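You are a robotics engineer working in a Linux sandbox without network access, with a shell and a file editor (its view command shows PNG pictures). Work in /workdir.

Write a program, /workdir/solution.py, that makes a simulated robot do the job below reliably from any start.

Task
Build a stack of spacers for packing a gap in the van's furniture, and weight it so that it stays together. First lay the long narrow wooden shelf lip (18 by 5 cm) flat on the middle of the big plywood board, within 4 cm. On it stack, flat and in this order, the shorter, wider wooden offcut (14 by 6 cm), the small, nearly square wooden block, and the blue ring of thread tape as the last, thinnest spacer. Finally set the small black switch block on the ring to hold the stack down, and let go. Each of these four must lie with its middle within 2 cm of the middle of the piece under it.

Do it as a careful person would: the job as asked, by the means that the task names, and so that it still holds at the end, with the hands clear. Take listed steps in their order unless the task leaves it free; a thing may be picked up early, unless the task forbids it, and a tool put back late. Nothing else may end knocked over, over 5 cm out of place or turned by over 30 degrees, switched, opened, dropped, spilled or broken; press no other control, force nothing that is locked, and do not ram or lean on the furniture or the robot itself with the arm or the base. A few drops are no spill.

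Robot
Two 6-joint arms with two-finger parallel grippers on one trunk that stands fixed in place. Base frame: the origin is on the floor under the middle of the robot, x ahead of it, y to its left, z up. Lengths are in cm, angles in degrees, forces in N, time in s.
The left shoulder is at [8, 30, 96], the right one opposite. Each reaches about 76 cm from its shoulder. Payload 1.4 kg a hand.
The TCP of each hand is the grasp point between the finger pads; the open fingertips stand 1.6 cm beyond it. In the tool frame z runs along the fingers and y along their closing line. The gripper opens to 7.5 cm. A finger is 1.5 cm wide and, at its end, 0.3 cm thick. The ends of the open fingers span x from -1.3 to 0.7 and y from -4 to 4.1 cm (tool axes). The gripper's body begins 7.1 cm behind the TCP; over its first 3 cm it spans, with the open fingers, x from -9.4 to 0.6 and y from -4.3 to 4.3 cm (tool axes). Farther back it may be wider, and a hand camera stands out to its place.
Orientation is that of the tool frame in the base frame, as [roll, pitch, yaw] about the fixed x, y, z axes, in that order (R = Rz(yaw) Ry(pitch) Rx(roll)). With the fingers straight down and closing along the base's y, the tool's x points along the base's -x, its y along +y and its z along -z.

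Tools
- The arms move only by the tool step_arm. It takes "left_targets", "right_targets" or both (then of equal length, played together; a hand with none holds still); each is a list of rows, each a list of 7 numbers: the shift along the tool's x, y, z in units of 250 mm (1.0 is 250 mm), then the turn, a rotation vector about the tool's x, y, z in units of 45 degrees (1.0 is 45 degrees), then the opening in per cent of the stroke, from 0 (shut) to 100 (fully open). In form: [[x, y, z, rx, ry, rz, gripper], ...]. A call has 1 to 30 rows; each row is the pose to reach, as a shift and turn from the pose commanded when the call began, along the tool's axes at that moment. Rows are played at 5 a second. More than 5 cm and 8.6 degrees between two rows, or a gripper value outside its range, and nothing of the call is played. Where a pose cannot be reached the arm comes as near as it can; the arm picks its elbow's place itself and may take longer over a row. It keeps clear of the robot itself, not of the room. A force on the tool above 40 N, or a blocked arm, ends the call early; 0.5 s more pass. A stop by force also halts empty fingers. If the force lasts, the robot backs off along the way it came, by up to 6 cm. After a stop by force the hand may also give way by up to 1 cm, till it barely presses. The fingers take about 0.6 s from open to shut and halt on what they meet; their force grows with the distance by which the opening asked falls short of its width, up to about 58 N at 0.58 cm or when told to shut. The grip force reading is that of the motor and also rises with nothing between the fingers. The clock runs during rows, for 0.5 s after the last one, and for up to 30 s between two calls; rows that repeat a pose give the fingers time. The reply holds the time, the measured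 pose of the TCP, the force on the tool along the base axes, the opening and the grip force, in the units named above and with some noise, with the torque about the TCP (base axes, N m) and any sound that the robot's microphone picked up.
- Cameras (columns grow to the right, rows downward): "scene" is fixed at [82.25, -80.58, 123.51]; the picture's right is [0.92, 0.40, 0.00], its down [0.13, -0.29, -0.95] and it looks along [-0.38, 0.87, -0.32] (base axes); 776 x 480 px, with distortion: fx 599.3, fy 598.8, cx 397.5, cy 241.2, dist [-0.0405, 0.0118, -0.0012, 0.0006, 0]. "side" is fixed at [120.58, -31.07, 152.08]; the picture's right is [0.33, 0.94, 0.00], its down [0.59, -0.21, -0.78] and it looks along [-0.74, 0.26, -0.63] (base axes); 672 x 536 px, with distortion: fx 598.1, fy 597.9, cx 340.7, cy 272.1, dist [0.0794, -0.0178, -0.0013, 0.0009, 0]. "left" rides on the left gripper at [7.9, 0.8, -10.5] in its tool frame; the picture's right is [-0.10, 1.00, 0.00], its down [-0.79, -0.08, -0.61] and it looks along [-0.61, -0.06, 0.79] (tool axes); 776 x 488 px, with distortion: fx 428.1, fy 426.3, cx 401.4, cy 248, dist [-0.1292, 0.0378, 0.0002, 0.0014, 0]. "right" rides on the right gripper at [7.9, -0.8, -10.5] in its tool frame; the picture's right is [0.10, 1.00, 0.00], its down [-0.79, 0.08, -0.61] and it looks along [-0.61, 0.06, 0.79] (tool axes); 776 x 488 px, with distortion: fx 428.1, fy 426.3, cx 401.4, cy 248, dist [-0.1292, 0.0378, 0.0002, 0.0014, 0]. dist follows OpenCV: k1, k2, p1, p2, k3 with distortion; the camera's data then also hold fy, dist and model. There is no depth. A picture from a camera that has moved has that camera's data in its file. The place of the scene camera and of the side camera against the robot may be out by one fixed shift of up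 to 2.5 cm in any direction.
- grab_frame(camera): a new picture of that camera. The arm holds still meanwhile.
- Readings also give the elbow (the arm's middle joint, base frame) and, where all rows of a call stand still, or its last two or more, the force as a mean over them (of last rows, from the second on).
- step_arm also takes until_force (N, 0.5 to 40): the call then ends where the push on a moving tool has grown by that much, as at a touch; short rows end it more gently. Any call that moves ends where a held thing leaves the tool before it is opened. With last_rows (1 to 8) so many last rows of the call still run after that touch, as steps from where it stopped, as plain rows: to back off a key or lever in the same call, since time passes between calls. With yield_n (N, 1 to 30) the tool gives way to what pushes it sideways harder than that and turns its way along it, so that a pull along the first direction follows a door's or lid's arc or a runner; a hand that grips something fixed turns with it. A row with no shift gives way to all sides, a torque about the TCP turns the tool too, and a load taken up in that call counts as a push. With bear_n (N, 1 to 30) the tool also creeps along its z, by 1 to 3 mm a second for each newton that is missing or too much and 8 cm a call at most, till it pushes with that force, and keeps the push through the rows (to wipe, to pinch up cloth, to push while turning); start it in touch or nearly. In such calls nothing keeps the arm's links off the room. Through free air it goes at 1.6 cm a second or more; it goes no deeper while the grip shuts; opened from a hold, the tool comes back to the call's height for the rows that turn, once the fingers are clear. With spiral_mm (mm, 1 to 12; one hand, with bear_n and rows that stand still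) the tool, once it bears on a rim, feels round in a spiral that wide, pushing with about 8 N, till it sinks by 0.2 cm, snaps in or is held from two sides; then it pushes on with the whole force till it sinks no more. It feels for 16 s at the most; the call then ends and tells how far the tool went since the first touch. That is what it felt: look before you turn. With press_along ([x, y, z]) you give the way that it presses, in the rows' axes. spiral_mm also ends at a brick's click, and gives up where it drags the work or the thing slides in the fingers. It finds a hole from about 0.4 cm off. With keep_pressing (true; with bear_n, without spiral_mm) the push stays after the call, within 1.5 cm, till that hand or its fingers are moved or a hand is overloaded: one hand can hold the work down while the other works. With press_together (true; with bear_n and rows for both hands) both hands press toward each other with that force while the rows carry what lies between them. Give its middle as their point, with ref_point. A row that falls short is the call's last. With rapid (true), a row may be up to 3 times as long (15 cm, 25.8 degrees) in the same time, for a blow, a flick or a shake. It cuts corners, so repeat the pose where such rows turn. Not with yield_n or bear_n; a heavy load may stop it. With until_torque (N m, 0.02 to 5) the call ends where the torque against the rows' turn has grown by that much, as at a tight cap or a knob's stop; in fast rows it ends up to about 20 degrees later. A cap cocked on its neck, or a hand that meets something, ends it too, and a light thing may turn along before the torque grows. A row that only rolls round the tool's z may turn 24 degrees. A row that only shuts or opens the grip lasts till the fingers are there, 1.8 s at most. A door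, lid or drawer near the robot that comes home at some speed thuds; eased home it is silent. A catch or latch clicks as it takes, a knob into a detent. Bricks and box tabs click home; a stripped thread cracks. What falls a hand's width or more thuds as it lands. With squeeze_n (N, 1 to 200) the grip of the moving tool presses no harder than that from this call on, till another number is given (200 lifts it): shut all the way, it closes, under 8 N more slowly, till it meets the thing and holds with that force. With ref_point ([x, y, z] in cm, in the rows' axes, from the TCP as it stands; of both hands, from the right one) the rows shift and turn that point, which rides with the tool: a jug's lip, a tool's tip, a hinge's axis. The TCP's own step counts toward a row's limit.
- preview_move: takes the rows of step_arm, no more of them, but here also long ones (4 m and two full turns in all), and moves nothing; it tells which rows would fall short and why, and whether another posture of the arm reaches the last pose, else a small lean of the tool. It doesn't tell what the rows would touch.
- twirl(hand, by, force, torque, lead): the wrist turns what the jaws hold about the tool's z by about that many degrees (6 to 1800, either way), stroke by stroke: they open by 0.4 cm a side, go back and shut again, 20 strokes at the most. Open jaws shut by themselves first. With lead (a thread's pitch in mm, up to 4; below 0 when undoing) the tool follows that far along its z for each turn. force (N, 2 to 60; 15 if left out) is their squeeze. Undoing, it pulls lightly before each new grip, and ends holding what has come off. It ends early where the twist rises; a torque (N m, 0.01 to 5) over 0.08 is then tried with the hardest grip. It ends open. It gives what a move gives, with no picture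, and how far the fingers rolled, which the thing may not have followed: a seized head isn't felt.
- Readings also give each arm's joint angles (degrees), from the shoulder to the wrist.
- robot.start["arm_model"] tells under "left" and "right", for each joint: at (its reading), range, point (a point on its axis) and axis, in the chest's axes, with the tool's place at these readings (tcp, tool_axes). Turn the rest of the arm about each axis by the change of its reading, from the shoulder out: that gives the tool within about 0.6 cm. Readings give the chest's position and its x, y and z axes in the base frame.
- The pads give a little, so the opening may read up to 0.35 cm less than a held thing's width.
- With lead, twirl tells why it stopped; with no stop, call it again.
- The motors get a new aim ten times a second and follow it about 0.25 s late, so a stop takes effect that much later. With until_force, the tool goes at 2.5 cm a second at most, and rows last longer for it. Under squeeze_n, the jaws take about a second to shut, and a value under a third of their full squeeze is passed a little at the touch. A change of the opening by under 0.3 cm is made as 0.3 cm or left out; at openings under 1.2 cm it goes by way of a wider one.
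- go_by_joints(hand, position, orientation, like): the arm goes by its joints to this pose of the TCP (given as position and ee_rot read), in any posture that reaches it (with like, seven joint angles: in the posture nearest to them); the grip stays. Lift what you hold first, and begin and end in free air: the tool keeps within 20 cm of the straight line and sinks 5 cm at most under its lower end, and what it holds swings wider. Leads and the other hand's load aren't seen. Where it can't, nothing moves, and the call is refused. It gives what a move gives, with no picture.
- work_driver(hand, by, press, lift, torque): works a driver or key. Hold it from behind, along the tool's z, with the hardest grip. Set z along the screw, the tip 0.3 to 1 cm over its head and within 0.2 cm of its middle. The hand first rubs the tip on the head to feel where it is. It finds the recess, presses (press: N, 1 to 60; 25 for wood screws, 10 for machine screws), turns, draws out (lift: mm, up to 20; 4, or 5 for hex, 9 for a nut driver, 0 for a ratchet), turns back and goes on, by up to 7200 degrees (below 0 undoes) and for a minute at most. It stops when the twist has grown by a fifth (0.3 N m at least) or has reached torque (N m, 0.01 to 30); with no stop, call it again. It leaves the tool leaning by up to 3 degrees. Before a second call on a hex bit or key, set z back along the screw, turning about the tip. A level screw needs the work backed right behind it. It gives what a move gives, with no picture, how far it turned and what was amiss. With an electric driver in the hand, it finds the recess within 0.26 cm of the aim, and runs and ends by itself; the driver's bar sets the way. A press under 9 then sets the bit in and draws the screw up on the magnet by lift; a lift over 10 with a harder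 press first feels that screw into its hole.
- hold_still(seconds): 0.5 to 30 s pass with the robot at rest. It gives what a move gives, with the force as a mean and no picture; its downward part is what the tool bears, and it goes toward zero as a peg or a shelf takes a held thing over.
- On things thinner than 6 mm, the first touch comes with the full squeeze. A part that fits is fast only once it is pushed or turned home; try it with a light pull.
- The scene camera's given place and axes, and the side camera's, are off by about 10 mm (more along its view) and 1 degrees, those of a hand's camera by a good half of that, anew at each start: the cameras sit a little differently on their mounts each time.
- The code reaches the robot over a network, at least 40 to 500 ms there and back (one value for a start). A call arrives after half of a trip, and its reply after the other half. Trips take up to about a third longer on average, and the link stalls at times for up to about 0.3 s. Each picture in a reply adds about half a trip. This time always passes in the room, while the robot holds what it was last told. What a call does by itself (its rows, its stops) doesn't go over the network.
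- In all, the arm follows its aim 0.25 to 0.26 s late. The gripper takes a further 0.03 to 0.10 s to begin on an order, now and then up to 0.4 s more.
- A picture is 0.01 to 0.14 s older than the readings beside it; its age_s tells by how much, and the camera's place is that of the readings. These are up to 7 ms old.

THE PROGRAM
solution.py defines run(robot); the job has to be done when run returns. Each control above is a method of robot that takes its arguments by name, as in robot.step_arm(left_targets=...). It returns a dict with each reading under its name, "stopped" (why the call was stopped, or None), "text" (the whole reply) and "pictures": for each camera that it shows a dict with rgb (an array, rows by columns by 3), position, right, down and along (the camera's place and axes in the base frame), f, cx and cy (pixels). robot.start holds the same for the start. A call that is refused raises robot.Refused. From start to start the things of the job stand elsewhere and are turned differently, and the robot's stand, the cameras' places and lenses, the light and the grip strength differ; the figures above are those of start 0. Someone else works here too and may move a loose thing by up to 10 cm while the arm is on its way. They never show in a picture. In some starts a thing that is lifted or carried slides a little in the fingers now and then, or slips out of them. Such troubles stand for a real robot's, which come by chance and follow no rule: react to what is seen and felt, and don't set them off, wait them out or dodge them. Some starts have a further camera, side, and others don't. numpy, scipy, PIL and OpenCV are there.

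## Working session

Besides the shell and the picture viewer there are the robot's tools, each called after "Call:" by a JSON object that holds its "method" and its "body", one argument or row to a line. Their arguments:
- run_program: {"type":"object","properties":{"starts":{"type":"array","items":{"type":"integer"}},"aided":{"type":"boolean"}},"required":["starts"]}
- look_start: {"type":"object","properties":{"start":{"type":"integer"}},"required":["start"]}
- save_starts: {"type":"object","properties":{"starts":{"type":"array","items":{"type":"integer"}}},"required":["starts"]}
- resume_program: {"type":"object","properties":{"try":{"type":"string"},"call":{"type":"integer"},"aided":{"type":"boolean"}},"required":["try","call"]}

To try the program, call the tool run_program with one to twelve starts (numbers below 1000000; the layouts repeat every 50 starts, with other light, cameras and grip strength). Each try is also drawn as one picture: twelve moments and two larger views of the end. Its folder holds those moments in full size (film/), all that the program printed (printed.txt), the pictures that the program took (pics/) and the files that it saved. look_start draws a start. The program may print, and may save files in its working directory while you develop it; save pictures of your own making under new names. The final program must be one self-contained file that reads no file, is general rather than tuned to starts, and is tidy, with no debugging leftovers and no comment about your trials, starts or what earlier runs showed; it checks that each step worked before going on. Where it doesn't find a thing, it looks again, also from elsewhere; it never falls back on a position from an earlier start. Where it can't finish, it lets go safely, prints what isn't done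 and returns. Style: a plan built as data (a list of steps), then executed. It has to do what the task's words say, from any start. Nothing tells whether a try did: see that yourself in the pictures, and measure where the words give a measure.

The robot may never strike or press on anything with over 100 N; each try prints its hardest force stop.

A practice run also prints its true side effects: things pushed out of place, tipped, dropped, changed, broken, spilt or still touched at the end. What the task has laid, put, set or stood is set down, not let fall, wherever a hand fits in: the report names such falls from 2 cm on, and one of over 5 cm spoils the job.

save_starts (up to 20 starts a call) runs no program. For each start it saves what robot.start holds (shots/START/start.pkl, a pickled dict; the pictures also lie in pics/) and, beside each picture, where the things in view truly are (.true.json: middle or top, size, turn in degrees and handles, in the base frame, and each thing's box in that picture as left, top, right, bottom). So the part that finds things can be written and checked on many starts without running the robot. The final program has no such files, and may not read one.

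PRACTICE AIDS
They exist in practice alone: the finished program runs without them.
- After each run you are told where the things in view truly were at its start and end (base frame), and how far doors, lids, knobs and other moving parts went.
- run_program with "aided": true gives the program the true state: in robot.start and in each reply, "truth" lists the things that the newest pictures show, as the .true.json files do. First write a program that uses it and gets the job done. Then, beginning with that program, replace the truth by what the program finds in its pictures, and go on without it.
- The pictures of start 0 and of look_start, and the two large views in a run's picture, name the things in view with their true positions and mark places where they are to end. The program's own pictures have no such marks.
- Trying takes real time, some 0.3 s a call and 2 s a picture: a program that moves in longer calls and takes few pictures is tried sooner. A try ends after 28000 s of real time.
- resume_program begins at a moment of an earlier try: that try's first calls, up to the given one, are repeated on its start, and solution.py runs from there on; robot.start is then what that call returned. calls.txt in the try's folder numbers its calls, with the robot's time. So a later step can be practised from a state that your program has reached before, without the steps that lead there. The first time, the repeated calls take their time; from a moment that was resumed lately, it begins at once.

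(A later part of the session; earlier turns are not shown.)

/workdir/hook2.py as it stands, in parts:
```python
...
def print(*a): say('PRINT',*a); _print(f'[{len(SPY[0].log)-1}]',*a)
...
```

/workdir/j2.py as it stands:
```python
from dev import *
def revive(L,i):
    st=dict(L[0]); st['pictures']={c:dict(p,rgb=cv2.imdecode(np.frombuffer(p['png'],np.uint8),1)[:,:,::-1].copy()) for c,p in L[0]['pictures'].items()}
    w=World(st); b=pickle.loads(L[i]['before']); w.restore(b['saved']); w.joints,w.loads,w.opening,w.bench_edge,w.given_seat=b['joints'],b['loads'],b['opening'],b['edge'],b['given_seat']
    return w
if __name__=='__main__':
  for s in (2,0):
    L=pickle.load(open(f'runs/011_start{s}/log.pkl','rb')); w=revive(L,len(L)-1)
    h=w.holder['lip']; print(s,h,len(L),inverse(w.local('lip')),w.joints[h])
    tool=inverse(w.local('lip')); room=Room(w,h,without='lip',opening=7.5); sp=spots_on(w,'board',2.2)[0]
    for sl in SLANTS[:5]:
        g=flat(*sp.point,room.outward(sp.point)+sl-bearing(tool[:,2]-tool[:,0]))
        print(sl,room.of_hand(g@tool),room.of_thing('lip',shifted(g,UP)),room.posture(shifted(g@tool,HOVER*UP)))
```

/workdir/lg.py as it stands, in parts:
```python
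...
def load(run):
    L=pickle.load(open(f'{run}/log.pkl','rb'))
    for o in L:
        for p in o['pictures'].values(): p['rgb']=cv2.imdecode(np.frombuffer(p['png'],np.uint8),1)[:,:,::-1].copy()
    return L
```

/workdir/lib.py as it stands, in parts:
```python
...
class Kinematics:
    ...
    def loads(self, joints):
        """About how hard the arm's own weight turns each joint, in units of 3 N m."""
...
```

```bash
cd /workdir; cat > j7.py <<'E'
from j2 import *
for run in sorted(sum((glob.glob(f'runs/{a}*') for a in sys.argv[1:]),[])):
    L=pickle.load(open(f'{run}/log.pkl','rb'))
    for l in open(run+'/notes.txt'):
        if 'RELEASE' in l:
            p=l.split(); i=int(p[0]); h=p[4]; j=max(k for k in range(i+1) if L[k]['call']=='step_arm')
            def lag(k): b=pickle.loads(L[k+1]['before']); return (b['arms'][h]['aim']-b['joints'][h])[1:4], b['arms'][h]['way'][1:4]
            f=lambda k: np.array(L[k][h+'_ft_force'])
            m=lambda k: np.array(L[k].get(h+'_mean force',[0,0,0]))
            print(run[-2:],i,p[3][:3],'lag',lag(j)[0].round(1),'F',m(j).round(1),'| open',lag(i+1)[0].round(1),m(i+1).round(1),m(i+2).round(1),'| off',lag(i+3)[0].round(1),lag(i+3)[1].astype(int))
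E
python3 j7.py 020_start1 020_start5 020_start6 020_start8 | cut -c1-200
```

```text
t1 53 lip lag [ 0.3 -0.4 -1.1] F [0 0 0] | open [ 0.1  0.3 -1.1] [-7.2  2.7 -2.1] [-1.1  0.2  0.2] | off [-1.1  0.5 -0.1] [-1  1  1]
t1 83 off lag [ 0.6 -0.4 -0.5] F [0 0 0] | open [ 0.6 -0.4  0. ] [-0.3 -0.2  0.4] [1.1 0.1 0.9] | off [-0.7 -0.4  0.8] [-1  1  1]
t1 117 blo lag [ 0.9 -0.8 -0. ] F [0 0 0] | open [ 1.  -1.   0.2] [0.2 0.3 0.2] [0.9 0.6 0.3] | off [-1.   0.2  0.3] [-1  1  1]
t1 148 rin lag [ 0.8 -0.2  0.3] F [0 0 0] | open [ 0.7 -0.1  0.2] [2.2 1.2 1.3] [0.6 0.2 0.4] | off [-0.8  0.2  0.7] [-1  1  1]
t1 251 swi lag [1.9 0.2 2. ] F [0 0 0] | open [1.3 0.  1.2] [-1.   0.6  2.3] [-2.   1.9  2.4] | off [-0.6  0.   1. ] [-1  1  1]
t1 291 swi lag [ 0.9 -0.6  0. ] F [0 0 0] | open [ 0.6 -0.2 -0.2] [-7.3  4.2 -3.3] [ 0.3 -0.3  0.1] | off [-0.6  0.  -0.1] [-1  1  1]
t5 47 lip lag [ 0.5 -0.6 -0.6] F [0 0 0] | open [ 0.4 -0.5 -0.1] [1.  0.1 0.4] [ 3.3 -0.9  1.2] | off [-0.9  0.2  0.6] [-1  1  1]
t5 78 off lag [ 0.4 -0.  -0.8] F [0 0 0] | open [ 0.4 -0.1 -0.7] [-2.7 -1.7 -0.1] [-2.2 -1.5 -0. ] | off [-1.   0.6  0.2] [-1  1  1]
t5 112 blo lag [ 0.8 -0.1  0. ] F [0 0 0] | open [ 0.3  0.7 -0.8] [-6.1 -3.5 -1.7] [-3.6 -1.9 -0.6] | off [-0.8 -0.1  0.5] [-1  1  1]
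t5 140 rin lag [ 0.7 -0.  -0.2] F [0 0 0] | open [ 0.4  0.  -0.2] [-6.1 -3.  -1.7] [-1.4 -0.6  0.3] | off [-1.   0.6  0.1] [-1  1  1]
t5 176 swi lag [1.2 0.3 0.5] F [0 0 0] | open [0.7 0.2 0. ] [-4.9 -2.7 -1. ] [-4.2 -2.2 -1.1] | off [-1.   0.3 -0.1] [-1  1  1]
t5 212 swi lag [ 0.6  0.2 -0.3] F [0 0 0] | open [ 0.6  0.1 -0.3] [-4.4 -2.2 -0.9] [-5.8 -2.8 -1.9] | off [-1.1  0.6  0.2] [-1  1  1]
t5 250 swi lag [ 0.8 -0.2  0. ] F [0 0 0] | open [ 0.8 -0.1  0. ] [-2.3 -1.5  1. ] [-2.2 -1.4  0.7] | off [-0.7  0.4  0.6] [-1  1  1]
t5 282 rin lag [ 0.9 -0.4  0.2] F [0 0 0] | open [ 0.9 -0.4  0.2] [-5.3  3.4 -1.1] [ 0.4 -0.1  0. ] | off [-1.   0.5 -0. ] [-1  1  1]
t5 342 swi lag [1.2 0.2 0.3] F [0 0 0] | open [ 0.5  0.1 -0.1] [-5.  -2.2 -0.7] [-0.4  0.1  0.8] | off [-0.9  0.6  0.1] [-1  1  1]
t6 126 lip lag [ 0.4 -0.1 -0.5] F [0 0 0] | open [ 0.4 -0.1 -0.5] [-6.4  2.1 -1.4] [-4.   1.3 -0.7] | off [-1.   0.5  0.3] [-1  1  1]
t6 155 off lag [ 0.5 -0.7 -1.1] F [0 0 0] | open [ 0.3 -0.2 -0.5] [2.5 0.9 1. ] [-2.2 -1.2 -0.5] | off [-0.9  0.4 -0.3] [-1  1  1]
t6 192 blo lag [ 0.9 -0.  -0.1] F [0 0 0] | open [ 0.6  0.4 -0.4] [-4.   2.1 -0.2] [-3.4  1.8  0.4] | off [-1.2  0.5  0.4] [-1  1  1]
t6 226 rin lag [ 0.5  0.4 -0.4] F [0 0 0] | open [ 0.5  0.3 -0.3] [-3.2  1.2  0.1] [-2.7  1.3  0.4] | off [-1.1  0.4 -0.4] [-1  1 -1]
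t6 317 swi lag [1.8 0.3 1.7] F [0 0 0] | open [1.8 0.4 1.9] [-0.3 -0.  -0. ] [-1.4  0.4 -0.1] | off [ 1.3 -4.9  7.3] [-1  1  1]
t8 43 lip lag [ 0.5 -0.6 -1.4] F [0 0 0] | open [ 0.5 -0.6 -1.3] [-0.3 -0.  -0.3] [-0.  -0.2  0. ] | off [-0.8  0.6  0.6] [-1  1  1]
t8 88 off lag [ 0.5 -0.  -0.7] F [0 0 0] | open [ 0.6 -0.1 -0.7] [2.2 0.8 0.4] [1.7 0.6 0.5] | off [-0.8  0.2  0.4] [-1  1  1]
t8 133 blo lag [ 0.9  1.  -0.5] F [0 0 0] | open [ 0.8  0.4 -0.1] [-0.8 -0.7  1.5] [-2.8 -1.6  0.5] | off [-1.4  1.1 -0.1] [-1  1  1]
t8 165 rin lag [ 0.4  0.2 -0.2] F [0 0 0] | open [ 0.4  0.2 -0.2] [-3.8 -1.8 -0.4] [-5.7 -2.4 -1.1] | off [-1.2  1.1 -0.9] [-1  1 -1]
t8 199 swi lag [ 0.6  0.5 -0.3] F [0 0 0] | open [ 0.3  0.8 -0.6] [-5.3 -1.7 -1.3] [-0.  -0.1 -0.1] | off [-1.4  1.5 -0.9] [-1  1 -1]
```

```bash
cd /workdir; ls; wc -l src/*; cat build.sh mk.sh; cat src/f_arm.py
```

```text
__pycache__
base.py
build.sh
cal1.py
cal10.py
cal2.py
cal3.py
cal4.py
cal5.py
cal6.py
cal7.pkl
cal7.py
cal8.py
cal9.py
chk1.py
det0.py
det1.py
det2.py
det3.py
det4.py
dev.py
dim1.py
ed.py
exp1.py
exp10.py
exp2.py
exp3.py
exp4.py
exp5.py
exp6.py
exp7.py
exp8.py
exp9.py
fing.pkl
fr1.py
hook.py
hook2.py
j1.py
j2.py
j3.py
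j4.py
j5.py
j6.py
j7.py
kin.py
lg.py
lib.py
look1.py
mk.sh
mock.py
mont.py
nt.py
pics
plan1.py
resume.py
runs
shots
sm.py
solution.py
src
src_011
src_012
start0
sw1.py
sw2.py
t1.py
v
vis0.py
vis1.py
z1.py
z2.py
z3.py
  177 src/a_geometry.py
  165 src/b_shapes.py
  124 src/c_picture.py
  325 src/d_world.py
  105 src/e_finding.py
   99 src/f_arm.py
  102 src/g_room.py
  189 src/h_plan.py
  424 src/i_work.py
 1710 total
#!/bin/bash
cd /workdir; cat src/[a-y]_*.py > lib.py
#!/bin/bash
cd /workdir; ./build.sh; cat lib.py hook2.py > solution.py; python3 -m py_compile solution.py


# ---------------------------------------------------------------- moving an arm

class Trouble(Exception):
    """A step did not go as planned and has to be thought over."""


@contextmanager
def reported():
    """Tells of a trouble, and goes on."""
    try:
        yield
    except Trouble as trouble:
        print("Trouble:", trouble)


class Arm:
    """Moves one arm by its joints, and makes up for their friction."""
    FRICTION = np.array([0.15, 0.6, 0.45, 0.5, 0.22, 0.18])

    def __init__(self, robot, world, hand):
        self.robot, self.world, self.hand = robot, world, hand
        self.kinematics = world.kinematics[hand]
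        self.command, self.aim = read_pose(robot.start, hand), world.joints[hand].copy()
        self.lag = {1: self.FRICTION.copy(), -1: -self.FRICTION}
        self.way = np.zeros(6)
        self.grip = 100.0

    @property
    def joints(self):
        return self.world.joints[self.hand]

    def _play(self, aims, **options):
        for first in range(0, len(aims), 30):
            poses = [self.kinematics.forward(aim) for aim in aims[first:first + 30]]
            steps = [inverse(self.command) @ pose for pose in poses]
            rows = [[*(step[:3, 3] / 25).tolist(), *(np.degrees(turn_vector(step[:3, :3])) / 45).tolist(), self.grip]
                    for step in steps]
            try:
                reply = self.robot.step_arm(**{self.hand + "_targets": rows}, **options)
            except self.robot.Refused as refusal:
                raise Trouble(f"the {self.hand} arm refused to move: {refusal}") from refusal
            for hand in HANDS:
                self.world.read(hand, reply)
            self.command, self.aim = poses[-1], aims[first:first + 30][-1]
            if reply["stopped"]:
                self.command, self.aim = read_pose(reply, self.hand), self.joints.copy()
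                raise Trouble(f"the {self.hand} arm was stopped: {reply['stopped']}")

    def follow(self, path, pace=3.0):
        """Goes through these joint readings, by about so many cm a row."""
        aims, aim, at = [], self.aim, self.joints
        moved = np.zeros(6, bool)
        for joints in self.kinematics.sample([at, *path], pace)[1:]:
            moving = abs(joints - at) > 0.06
            self.way = np.where(moving, np.sign(joints - at), self.way)
            wanted = np.where(moving, joints + np.where(self.way > 0, self.lag[1], self.lag[-1]), aim)
            wanted = wanted.clip(self.kinematics.range[:, 0] + 0.3, self.kinematics.range[:, 1] - 0.3)
            aims += self.kinematics.sample([aim, wanted], 4.5, 8)[1:]
            aim, at, moved = wanted, np.where(moving, joints, at), moved | moving
        if moved.any():
            self._play(aims + aims[-1:])
            for way, lag in self.lag.items():
                seen = (self.aim - self.joints).clip(way * self.FRICTION - 1.5, way * self.FRICTION + 1.5)
                lag += np.where(moved & (self.way == way), 0.25 * (seen - lag), 0)

    def reach(self, goal):
        joints = self.world.joints_for(self.hand, goal, self.joints)
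        if joints is None:
            raise Trouble(f"the {self.hand} arm can't reach there")
        return joints

    def glide(self, goal, pace=1.0):
        """Takes the tool along a straight line."""
        start = self.world.tool(self.hand)
        count = int(apart(start, goal)[0] / 1.5) + 1
        self.follow([self.reach(between(start, goal, (i + 1) / count)) for i in range(count)], pace)

    def settle(self, goal, within=0.1, tries=4):
        """Corrects till the tool is that near to the goal. Gives what is left, in cm."""
        for _ in range(tries):
            if apart(self.world.tool(self.hand), goal)[0] < within:
                break
            self.glide(goal)
        return apart(self.world.tool(self.hand), goal)[0]

    def trim(self, point, by, joints, axes):
        """Shifts a point that rides with the tool along some axes, by a few joints. The rest stay stuck."""
        _, pivots, ways = self.kinematics.chain(self.joints)
        slope = np.radians(np.cross(ways, point - pivots))[joints][:, axes].T
        goal = self.joints.copy()
        goal[joints] += np.linalg.lstsq(slope, np.asarray(by)[axes], rcond=None)[0].clip(-2.5, 2.5)
        self.follow([goal], 0.15)

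    def set_jaws(self, opening, squeeze=200):
        self.grip = float(np.clip(100 * opening / FULL_OPENING, 0, 100))
        self._play([self.aim] * 3, squeeze_n=squeeze)
        return self.world.opening[self.hand]
```

```bash
cd /workdir; cat src/i_work.py
```

```text
# ---------------------------------------------------------------- the work

# Joint readings from which a hand's camera sees the bench from above.
LOOKOUTS = ([55, 7, 58, 84, 130, -112], [5, -5, 67, 83, 106, -112], [22, 21, 39, 83, 63, 107],
            [-16, -5, 78, 70, 55, 97], [34, 20, 45, 72, 100, -108])
SHOULDER, WRIST = [1], [3, 4]      # the joints that make the last, fine moves
CUBE = np.array(list(product((-0.8, 0.8), repeat=3)))


def home(hand):
    return tool_frame([37, 36 * SIDE[hand], 105], 0, 15)


class Eyes:
    """Keeps the world up to date by the hands' cameras."""

    def __init__(self, robot, world):
        self.robot, self.world = robot, world
        self.seated, self.edges = set(), []
        self.doubted = set()      # things that a picture did not show where they were last seen

    def knows(self, *names):
        return all(name in self.world.anchor and name not in self.doubted for name in names)

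    def need(self, *names):
        for name in names:
            if not self.knows(name):
                raise Trouble(f"the {SHAPES[name].title} is no longer where it was")

    def _picture(self, hand):
        """A new picture, with the robot's own parts left out."""
        world, other = self.world, OTHER[hand]
        picture = Picture(self.robot.grab_frame(camera=hand)["pictures"][hand])
        if hand not in self.seated and world.opening[hand] > FULL_OPENING - 0.2:
            saved = world.save()
            if world.observe(picture, hand, ["fingers"], trust=0.2)["fingers"].share > 0.9:
                self.seated.add(hand)
            else:
                world.restore(saved)
        picture.hide_fingers(world.seat(hand), world.opening[hand], 6 if hand in self.seated else 12)
        to_camera = inverse(world.camera(hand))
        for side, blade in product((1, -1), (FINGER_BULK[:, 2] > -2, FINGER_BULK[:, 2] < -1.5)):
            points = finger_points(FINGER_BULK[blade], world.opening[other], side)
            picture.hide(apply(to_camera @ world.tool(other), points))
        for *middle, radius in world.bulk(other)[1:]:
            picture.hide(apply(to_camera, middle) + radius * CUBE)
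        return picture

    def look(self, hand, watch=(), seek=False):
        """Fits the world to a new picture. The watched things may have moved; lost ones are sought if asked."""
        world, picture = self.world, self._picture(hand)
        load = world.held_by(hand)
        if load:
            world.loosen(load, CREPT)
            self._refit(picture, hand, load, [SLID])
        lying = sorted((name for name in world.anchor if not world.holder[name]), key=lambda name: -world.pose(name)[2, 3])
        saved, firm = world.save(), [name for name in lying if name not in watch and self.knows(name)]
        poor = [name for name, fit in world.observe(picture, hand, firm).items() if fit.due > 6 and fit.share < 0.6]
        if poor:
            world.restore(saved)
            world.observe(picture, hand, [name for name in firm if name not in poor])
        for name in lying:
            if name not in firm or name in poor:
                self._check(picture, hand, name, strictly=name in watch or seek)
                if seek and name in self.doubted:
                    self._seek(picture, hand, name)
        if seek:
            self.edges += filter(None, [bench_edge(picture, world.camera(hand))])
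            world.bench_edge = np.median(self.edges) if self.edges else world.bench_edge
            for name in SHAPES:
                if name not in world.anchor:
                    self._seek(picture, hand, name)
        note("look", self, hand, picture)

    def _check(self, picture, hand, name, strictly):
        """Follows a thing that lies about where it lay, or else comes to doubt it."""
        world, saved = self.world, self.world.save()
        may_tip = world.pose(name)[2, 3] > BENCH_Z + 0.2 and (SHAPES[name].body.tone != "wood" or name in self.doubted)
        fit = self._refit(picture, hand, name, [NUDGED, TIPPED] if may_tip else [NUDGED])
        if fit.convinces(name):
            self.doubted.discard(name)
        elif name in self.doubted or fit.share < (0.55 if strictly else 0.8):
            world.restore(saved)
            if strictly and fit.due > 6 and world.uppermost(name) == name:
                self.doubted.add(name)

    def _refit(self, picture, hand, name, doubts):
        """Fits a thing as it was known, and as if it had moved. Keeps the best of these, and gives its fit."""
        world, saved, trials = self.world, self.world.save(), []
        for doubt in [None, *doubts]:
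            if doubt is not None:
                world.loosen(name, doubt)
            fit = world.observe(picture, hand, [name])[name]
            note("refit", self, name, doubt, fit)
            due = max(fit.due, trials[0][1].due) if trials else fit.due
            missed = (fit.due + due) / 2 - fit.met + bool(trials) * (1 + 0.05 * due)
            trials.append((missed, fit, world.save()))
            world.restore(saved)
            if trials[0][1].due < 6 or missed < 1 + 0.05 * due:
                break
        _, fit, state = min(trials, key=lambda trial: trial[0])
        if fit.share > 0.55:
            world.restore(state)
        return fit

    def _seek(self, picture, hand, name):
        """Looks for a thing on the bench and on the other things."""
        world, saved = self.world, self.world.save()
        world.forget(name)
        levels = [None, *(other for other in world.anchor if self.knows(other) and not world.holder[other])]
        if any(find(world, hand, picture, name, under, self.doubted) for under in levels):
            self.doubted.discard(name)
        else:
            world.restore(saved)


class Worker:
    """Takes, lays and draws things in, and checks each of these as it goes."""

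    def __init__(self, robot):
        self.world = World(robot.start)
        self.eyes = Eyes(robot, self.world)
        self.arms = {hand: Arm(robot, self.world, hand) for hand in HANDS}
        self.width = {}
        self.tried = {name: [] for name in SHAPES}

    # ---- moving

    def start(self):
        """Brings both hands up from in front of the bench, and looks round."""
        for hand, arm in self.arms.items():
            arm.glide(shifted(self.world.tool(hand), 9 * UP), 3)
            arm.follow([arm.reach(home(hand))], 4)
            self.eyes.look(hand)
        self.survey([], least=2)

    def survey(self, names, least=0):
        """Looks from above, from one place after another, till these things are known."""
        lookouts = [(np.array(joints, float), hand) for joints, hand in product(LOOKOUTS, HANDS)]
        for count, (joints, hand) in enumerate(lookouts):
            if count >= least and self.eyes.knows(*names):
                return
            if not self.world.held_by(hand):
                self.park(OTHER[hand])
                if Room(self.world, hand).of_arms(joints) > 4:
                    self.go(hand, joints)
                    self.eyes.look(hand, seek=True)
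        if not self.eyes.knows(*names):
            raise Trouble("I can't find the " + " or the ".join(SHAPES[name].title for name in names if not self.eyes.knows(name)))

    def park(self, hand):
        """Takes an empty hand out of the way."""
        if not self.world.held_by(hand) and apart(self.world.tool(hand), home(hand))[0] > 5:
            self.go(hand, Room(self.world, hand).posture(home(hand)))

    def go(self, hand, joints, lift=0.0):
        if joints is None:
            raise Trouble(f"the {hand} arm can't reach there")
        for waypoint in Room(self.world, hand).route(joints, lift):
            self.arms[hand].follow([waypoint], 2.0 if self.world.held_by(hand) else 3.5)
            self.check_hold(hand)

    def back_off(self, hand):
        self.arms[hand].glide(Room(self.world, hand).way_out())

    def check_hold(self, hand):
        load = self.world.held_by(hand)
        if load and self.world.opening[hand] < self.width[hand] - 0.8:
            self.world.forget(load)
            raise Trouble(f"the {SHAPES[load].title} has slipped out of the fingers")

    def recover(self):
        """After a trouble: learns what the hands still hold, and takes them clear."""
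        for hand, arm in self.arms.items():
            with reported():
                if self.world.held_by(hand):
                    arm.set_jaws(0, SHAPES[self.world.held_by(hand)].squeeze)
                    self.check_hold(hand)
            with reported():
                if Room(self.world, hand).at(self.world.tool(hand)) < TRAVEL_ROOM:
                    self.back_off(hand)
                if not self.world.held_by(hand) and arm.grip < 100:
                    arm.set_jaws(FULL_OPENING)

    def finish(self):
        """Sets down whatever is still held, and takes both hands clear."""
        for hand, arm in self.arms.items():
            load = self.world.held_by(hand)
            with reported():
                if load:
                    self.lay(load, spots_on_bench(self.world, load), aim=1.0)
            with reported():
                if self.world.held_by(hand):
                    drop = Room(self.world, hand).at(self.world.tool(hand))
                    arm.glide(shifted(self.world.tool(hand), -drop * UP), 0.5)
                    self.release(hand, self.world.pose(load))
        for hand in HANDS:
            with reported():
                self.park(hand)

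    # ---- handling

    def take(self, name, grip):
        world, hand, arm, shape = self.world, grip.hand, self.arms[grip.hand], SHAPES[name]
        planned, width = world.pose(name), shape.span(grip.tool[:, 1])

        def tool(back):
            return world.pose(name) @ grip.tool @ frame([0, 0, -back])

        def is_lined_up(back):
            self.eyes.look(hand, watch=[name])
            self.eyes.need(name)
            if np.greater(apart(planned, world.pose(name)), (2, 12)).any():
                raise Trouble(f"the {shape.title} has been moved")
            error = inverse(tool(back)) @ world.tool(hand)
            allowed = np.array([0.25, min(0.3, 0.25 * (FULL_OPENING - width)), 0.25]) + 0.06 * max(back - 2, 0) ** 2
            return (abs(error[:3, 3]) < allowed).all() and apart(error, np.eye(4))[1] < 2.5 + back

        self.park(OTHER[hand])
        self.go(hand, Room(world, hand).posture(tool(APPROACH), margin=1))
        for back in (APPROACH, 3.2, 0):
            for count in range(6):
                if back < APPROACH or count:
                    arm.settle(tool(back), within=0.12, tries=2 + count // 2)
                if is_lined_up(back):
                    break
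            else:
                raise Trouble(f"the fingers don't get round the {shape.title}")
        arm.set_jaws(0, squeeze=10)
        self.width[hand] = arm.set_jaws(0, shape.squeeze)
        note("gripped", self, name, hand, width)
        if not width - 0.5 < self.width[hand] < width + 0.25:
            arm.set_jaws(FULL_OPENING)
            self.eyes.doubted.add(name)
            raise Trouble(f"the fingers missed the {shape.title}")
        # The pads have lined the thing up across the jaws; along them it lies as it did.
        miss = inverse(world.tool(hand)) @ tool(0)
        miss = nudge(np.r_[miss[:3, 3], turn_vector(miss[:3, :3])] * [1, 0, 1, 0, 1, 0])
        world.put(name, world.tool(hand) @ miss @ inverse(grip.tool), GRIPPED, holder=hand)
        arm.glide(shifted(world.tool(hand), 1.5 * UP - 0.3 * ahead(bearing(world.tool(hand)[:, 2]))))
        self.back_off(hand)
        self.check_hold(hand)
        self.eyes.look(hand)

    def lay(self, name, spots, aim):
        """Sets the held piece down on the best of the spots, no more than aim off. Gives whether one is in reach."""
        world, hand = self.world, self.world.holder[name]
        planned = best_goal(world, name, hand, inverse(world.local(name)), spots)[0]
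        if planned is None:
            return False
        under, rise = spots[0].under, spots[0].rise
        support, first = ([under, "ring"] if rise else [under], world.middle(under)) if under else ([], None)

        def goal():
            return shifted(planned, world.middle(under) - first) if under else planned

        def tool(height):
            return shifted(goal(), (rise + height) * UP) @ inverse(world.local(name))

        def look():
            self.check_hold(hand)
            if rise:
                rock_ring(world, world.pose(name)[2, 3] - goal()[2, 3])
            self.eyes.look(hand, watch=support)
            self.eyes.need(*support)
            if apart(goal(), planned)[0] > 2:
                raise Trouble(f"the place for the {SHAPES[name].title} has been moved")
            note("error", self, name, True, world.pose(name)[:3, 3] - goal()[:3, 3])

        self.park(OTHER[hand])
        self.go(hand, Room(world, hand).posture(tool(HOVER), margin=0.5), lift=2.5)
        for height in (HOVER, 0.7):
            for count in range(4):
                if height < HOVER or count:
                    self.arms[hand].settle(tool(height), within=0.15, tries=2)
                look()
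                if apart(world.tool(hand), tool(height))[0] < 0.45 * height and lean_of(world.pose(name)) < 1 + height:
                    break
        self._ease_down(name, goal, look, aim, rise)
        self.release(hand, flat(*world.pose(name)[:2, 3], goal()[2, 3], yaw_of(world.pose(name))))
        if (name, under) == ("ring", "block"):
            rock_ring(world)
        self.eyes.look(hand, watch=[*support, name])
        return True

    def _ease_down(self, name, goal, look, aim, rise):
        """Centres the held piece by the wrist and lowers it by the shoulder, till a look finds it in place."""
        world, arm, seen = self.world, self.arms[self.world.holder[name]], True
        for count in range(90):
            pose = world.pose(name)
            off = pose[:3, 3] - goal()[:3, 3]
            free = off[2] - rise
            centred = np.linalg.norm(off[:2]) < aim * (1 + count / 120) * (1 if free > 0.15 else 1.3)
            level, down = lean_of(pose) < 1.5 + count / 60, off[2] < 0.08 + count / 200
            note("error", self, name, False, off)
            if centred and level and not seen and (down or free > 0.3):
                look()
                seen = True
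                continue
            if centred and level and down:
                return
            if not level or np.linalg.norm(off[:2]) > 0.4:
                arm.glide(shifted(goal(), (rise + 0.5) * UP) @ inverse(world.local(name)))
            elif centred:
                arm.trim(pose[:3, 3], -(off[2] + 0.05) * UP, SHOULDER, [2])
            elif free < 0.15:
                arm.trim(pose[:3, 3], (0.4 - free) * UP, SHOULDER, [2])
            else:
                arm.trim(pose[:3, 3], -off, WRIST, [0, 1])
            seen = False
            self.check_hold(arm.hand)
        raise Trouble(f"the {SHAPES[name].title} doesn't come to its place")

    def release(self, hand, pose):
        """Lets go of a piece that then lies in about this pose, and takes the hand off it."""
        name, arm = self.world.held_by(hand), self.arms[hand]
        note("release", self, name, hand)
        self.world.put(name, pose, LAID)
        arm.set_jaws(self.width[hand] + 0.6)
        arm.set_jaws(FULL_OPENING)
        self.back_off(hand)

    def pull(self, name, hand, path):
        world, arm, planned = self.world, self.arms[hand], self.world.pose(name)
        self.park(OTHER[hand])
        self.go(hand, Room(world, hand).posture(shifted(path[0], 3 * UP - 7 * ahead(bearing(path[0][:, 2])))))
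        self.eyes.look(hand, watch=[name])
        self.eyes.need(name)
        if np.greater(apart(planned, world.pose(name)), (0.8, 5)).any():
            raise Trouble(f"the {SHAPES[name].title} has been moved")
        arm.set_jaws(0, squeeze=10)
        arm.glide(shifted(path[0], UP), 2)
        arm.settle(path[0], within=0.3)
        arm.settle(path[1], within=0.25)
        world.forget(name)
        arm.follow([arm.reach(tool) for tool in path[2:]], 0.6)
        arm.glide(shifted(path[-1], 3.5 * UP + ahead(bearing(path[-1][:, 2]))))
        arm.set_jaws(FULL_OPENING)


# ---------------------------------------------------------------- the plan

@dataclass
class Step:
    piece: str
    under: str
    spots: object        # gives the places for the piece
    within: float        # how far its middle may lie from that of the thing under it
    aim: float           # how exactly it is set down
    lean: float = 4      # how far it may lean until the stack is weighted


PLAN = [
    Step("lip", "board", partial(in_middle, slack=2.2), within=3.4, aim=0.3),
    Step("offcut", "lip", partial(in_middle, slack=0.6), within=1.7, aim=0.25),
    Step("block", "offcut", partial(in_middle, slack=0.6), within=1.7, aim=0.25),
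    Step("ring", "block", on_nut, within=1.4, aim=0.17, lean=25),
    Step("switch", "ring", against_lean, within=1.8, aim=0.25),
]
MOST_ROUNDS, MOST_REPEATS = 45, 4


def is_done(eyes, step):
    world = eyes.world
    if not eyes.knows(step.piece, step.under) or world.holder[step.piece] or world.holder[step.under]:
        return False
    off = world.pose(step.piece)[:3, 3] - world.middle(step.under)
    return np.linalg.norm(off[:2]) < step.within and abs(off[2]) < 0.4 \
        and lean_of(world.pose(step.piece)) < step.lean and lean_of(world.pose(step.under)) < 6


def advance(worker, step):
    """Does the next thing that this step needs."""
    world = worker.world
    load = next(filter(None, map(world.held_by, HANDS)), None)
    if not worker.eyes.knows(step.piece, step.under):
        return worker.survey([step.piece, step.under])
    spots = step.spots(world, step.under)
    in_the_way = [name for name in map(world.uppermost, (step.piece, step.under)) if name not in (step.piece, step.under)]
    if load:
        if not (load == step.piece and not in_the_way and worker.lay(load, spots, step.aim)) \
                and not worker.lay(load, spots_on_bench(world, load), 1.0):
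            raise Trouble(f"there is no place for the {SHAPES[load].title}")
        return None
    name = in_the_way[0] if in_the_way else step.piece
    if not worker.eyes.knows(name):
        return worker.survey([name])
    grip = best_grip(world, name, spots, worker.tried[name])[0] if name == step.piece else None
    if not grip and world.pose(name)[2, 3] < BENCH_Z + 0.3:
        pull = best_pull(world, name, spots)
        if pull:
            return worker.pull(name, *pull)
    grip = grip or best_grip(world, name, spots_on_bench(world, name), worker.tried[name])[0]
    if not grip:
        raise Trouble(f"the {SHAPES[name].title} is out of reach")
    worker.tried[name].append(grip)
    note("grip", worker, name, grip)
    return worker.take(name, grip)


def run(robot):
    worker, troubles = Worker(robot), []
    with reported():
        worker.start()
    for _ in range(MOST_ROUNDS):
        step = next((step for step in PLAN if not is_done(worker.eyes, step)), None)
        if step is None or troubles and troubles.count(troubles[-1]) >= MOST_REPEATS:
            break
        try:
            advance(worker, step)
        except Trouble as trouble:
            print("Trouble:", trouble)
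            troubles.append(str(trouble))
            worker.recover()
    worker.finish()
    for step in PLAN:
        if not is_done(worker.eyes, step):
            print(f"Not done: the {SHAPES[step.piece].title} on the {SHAPES[step.under].title}")


def note(*args):
    pass
```

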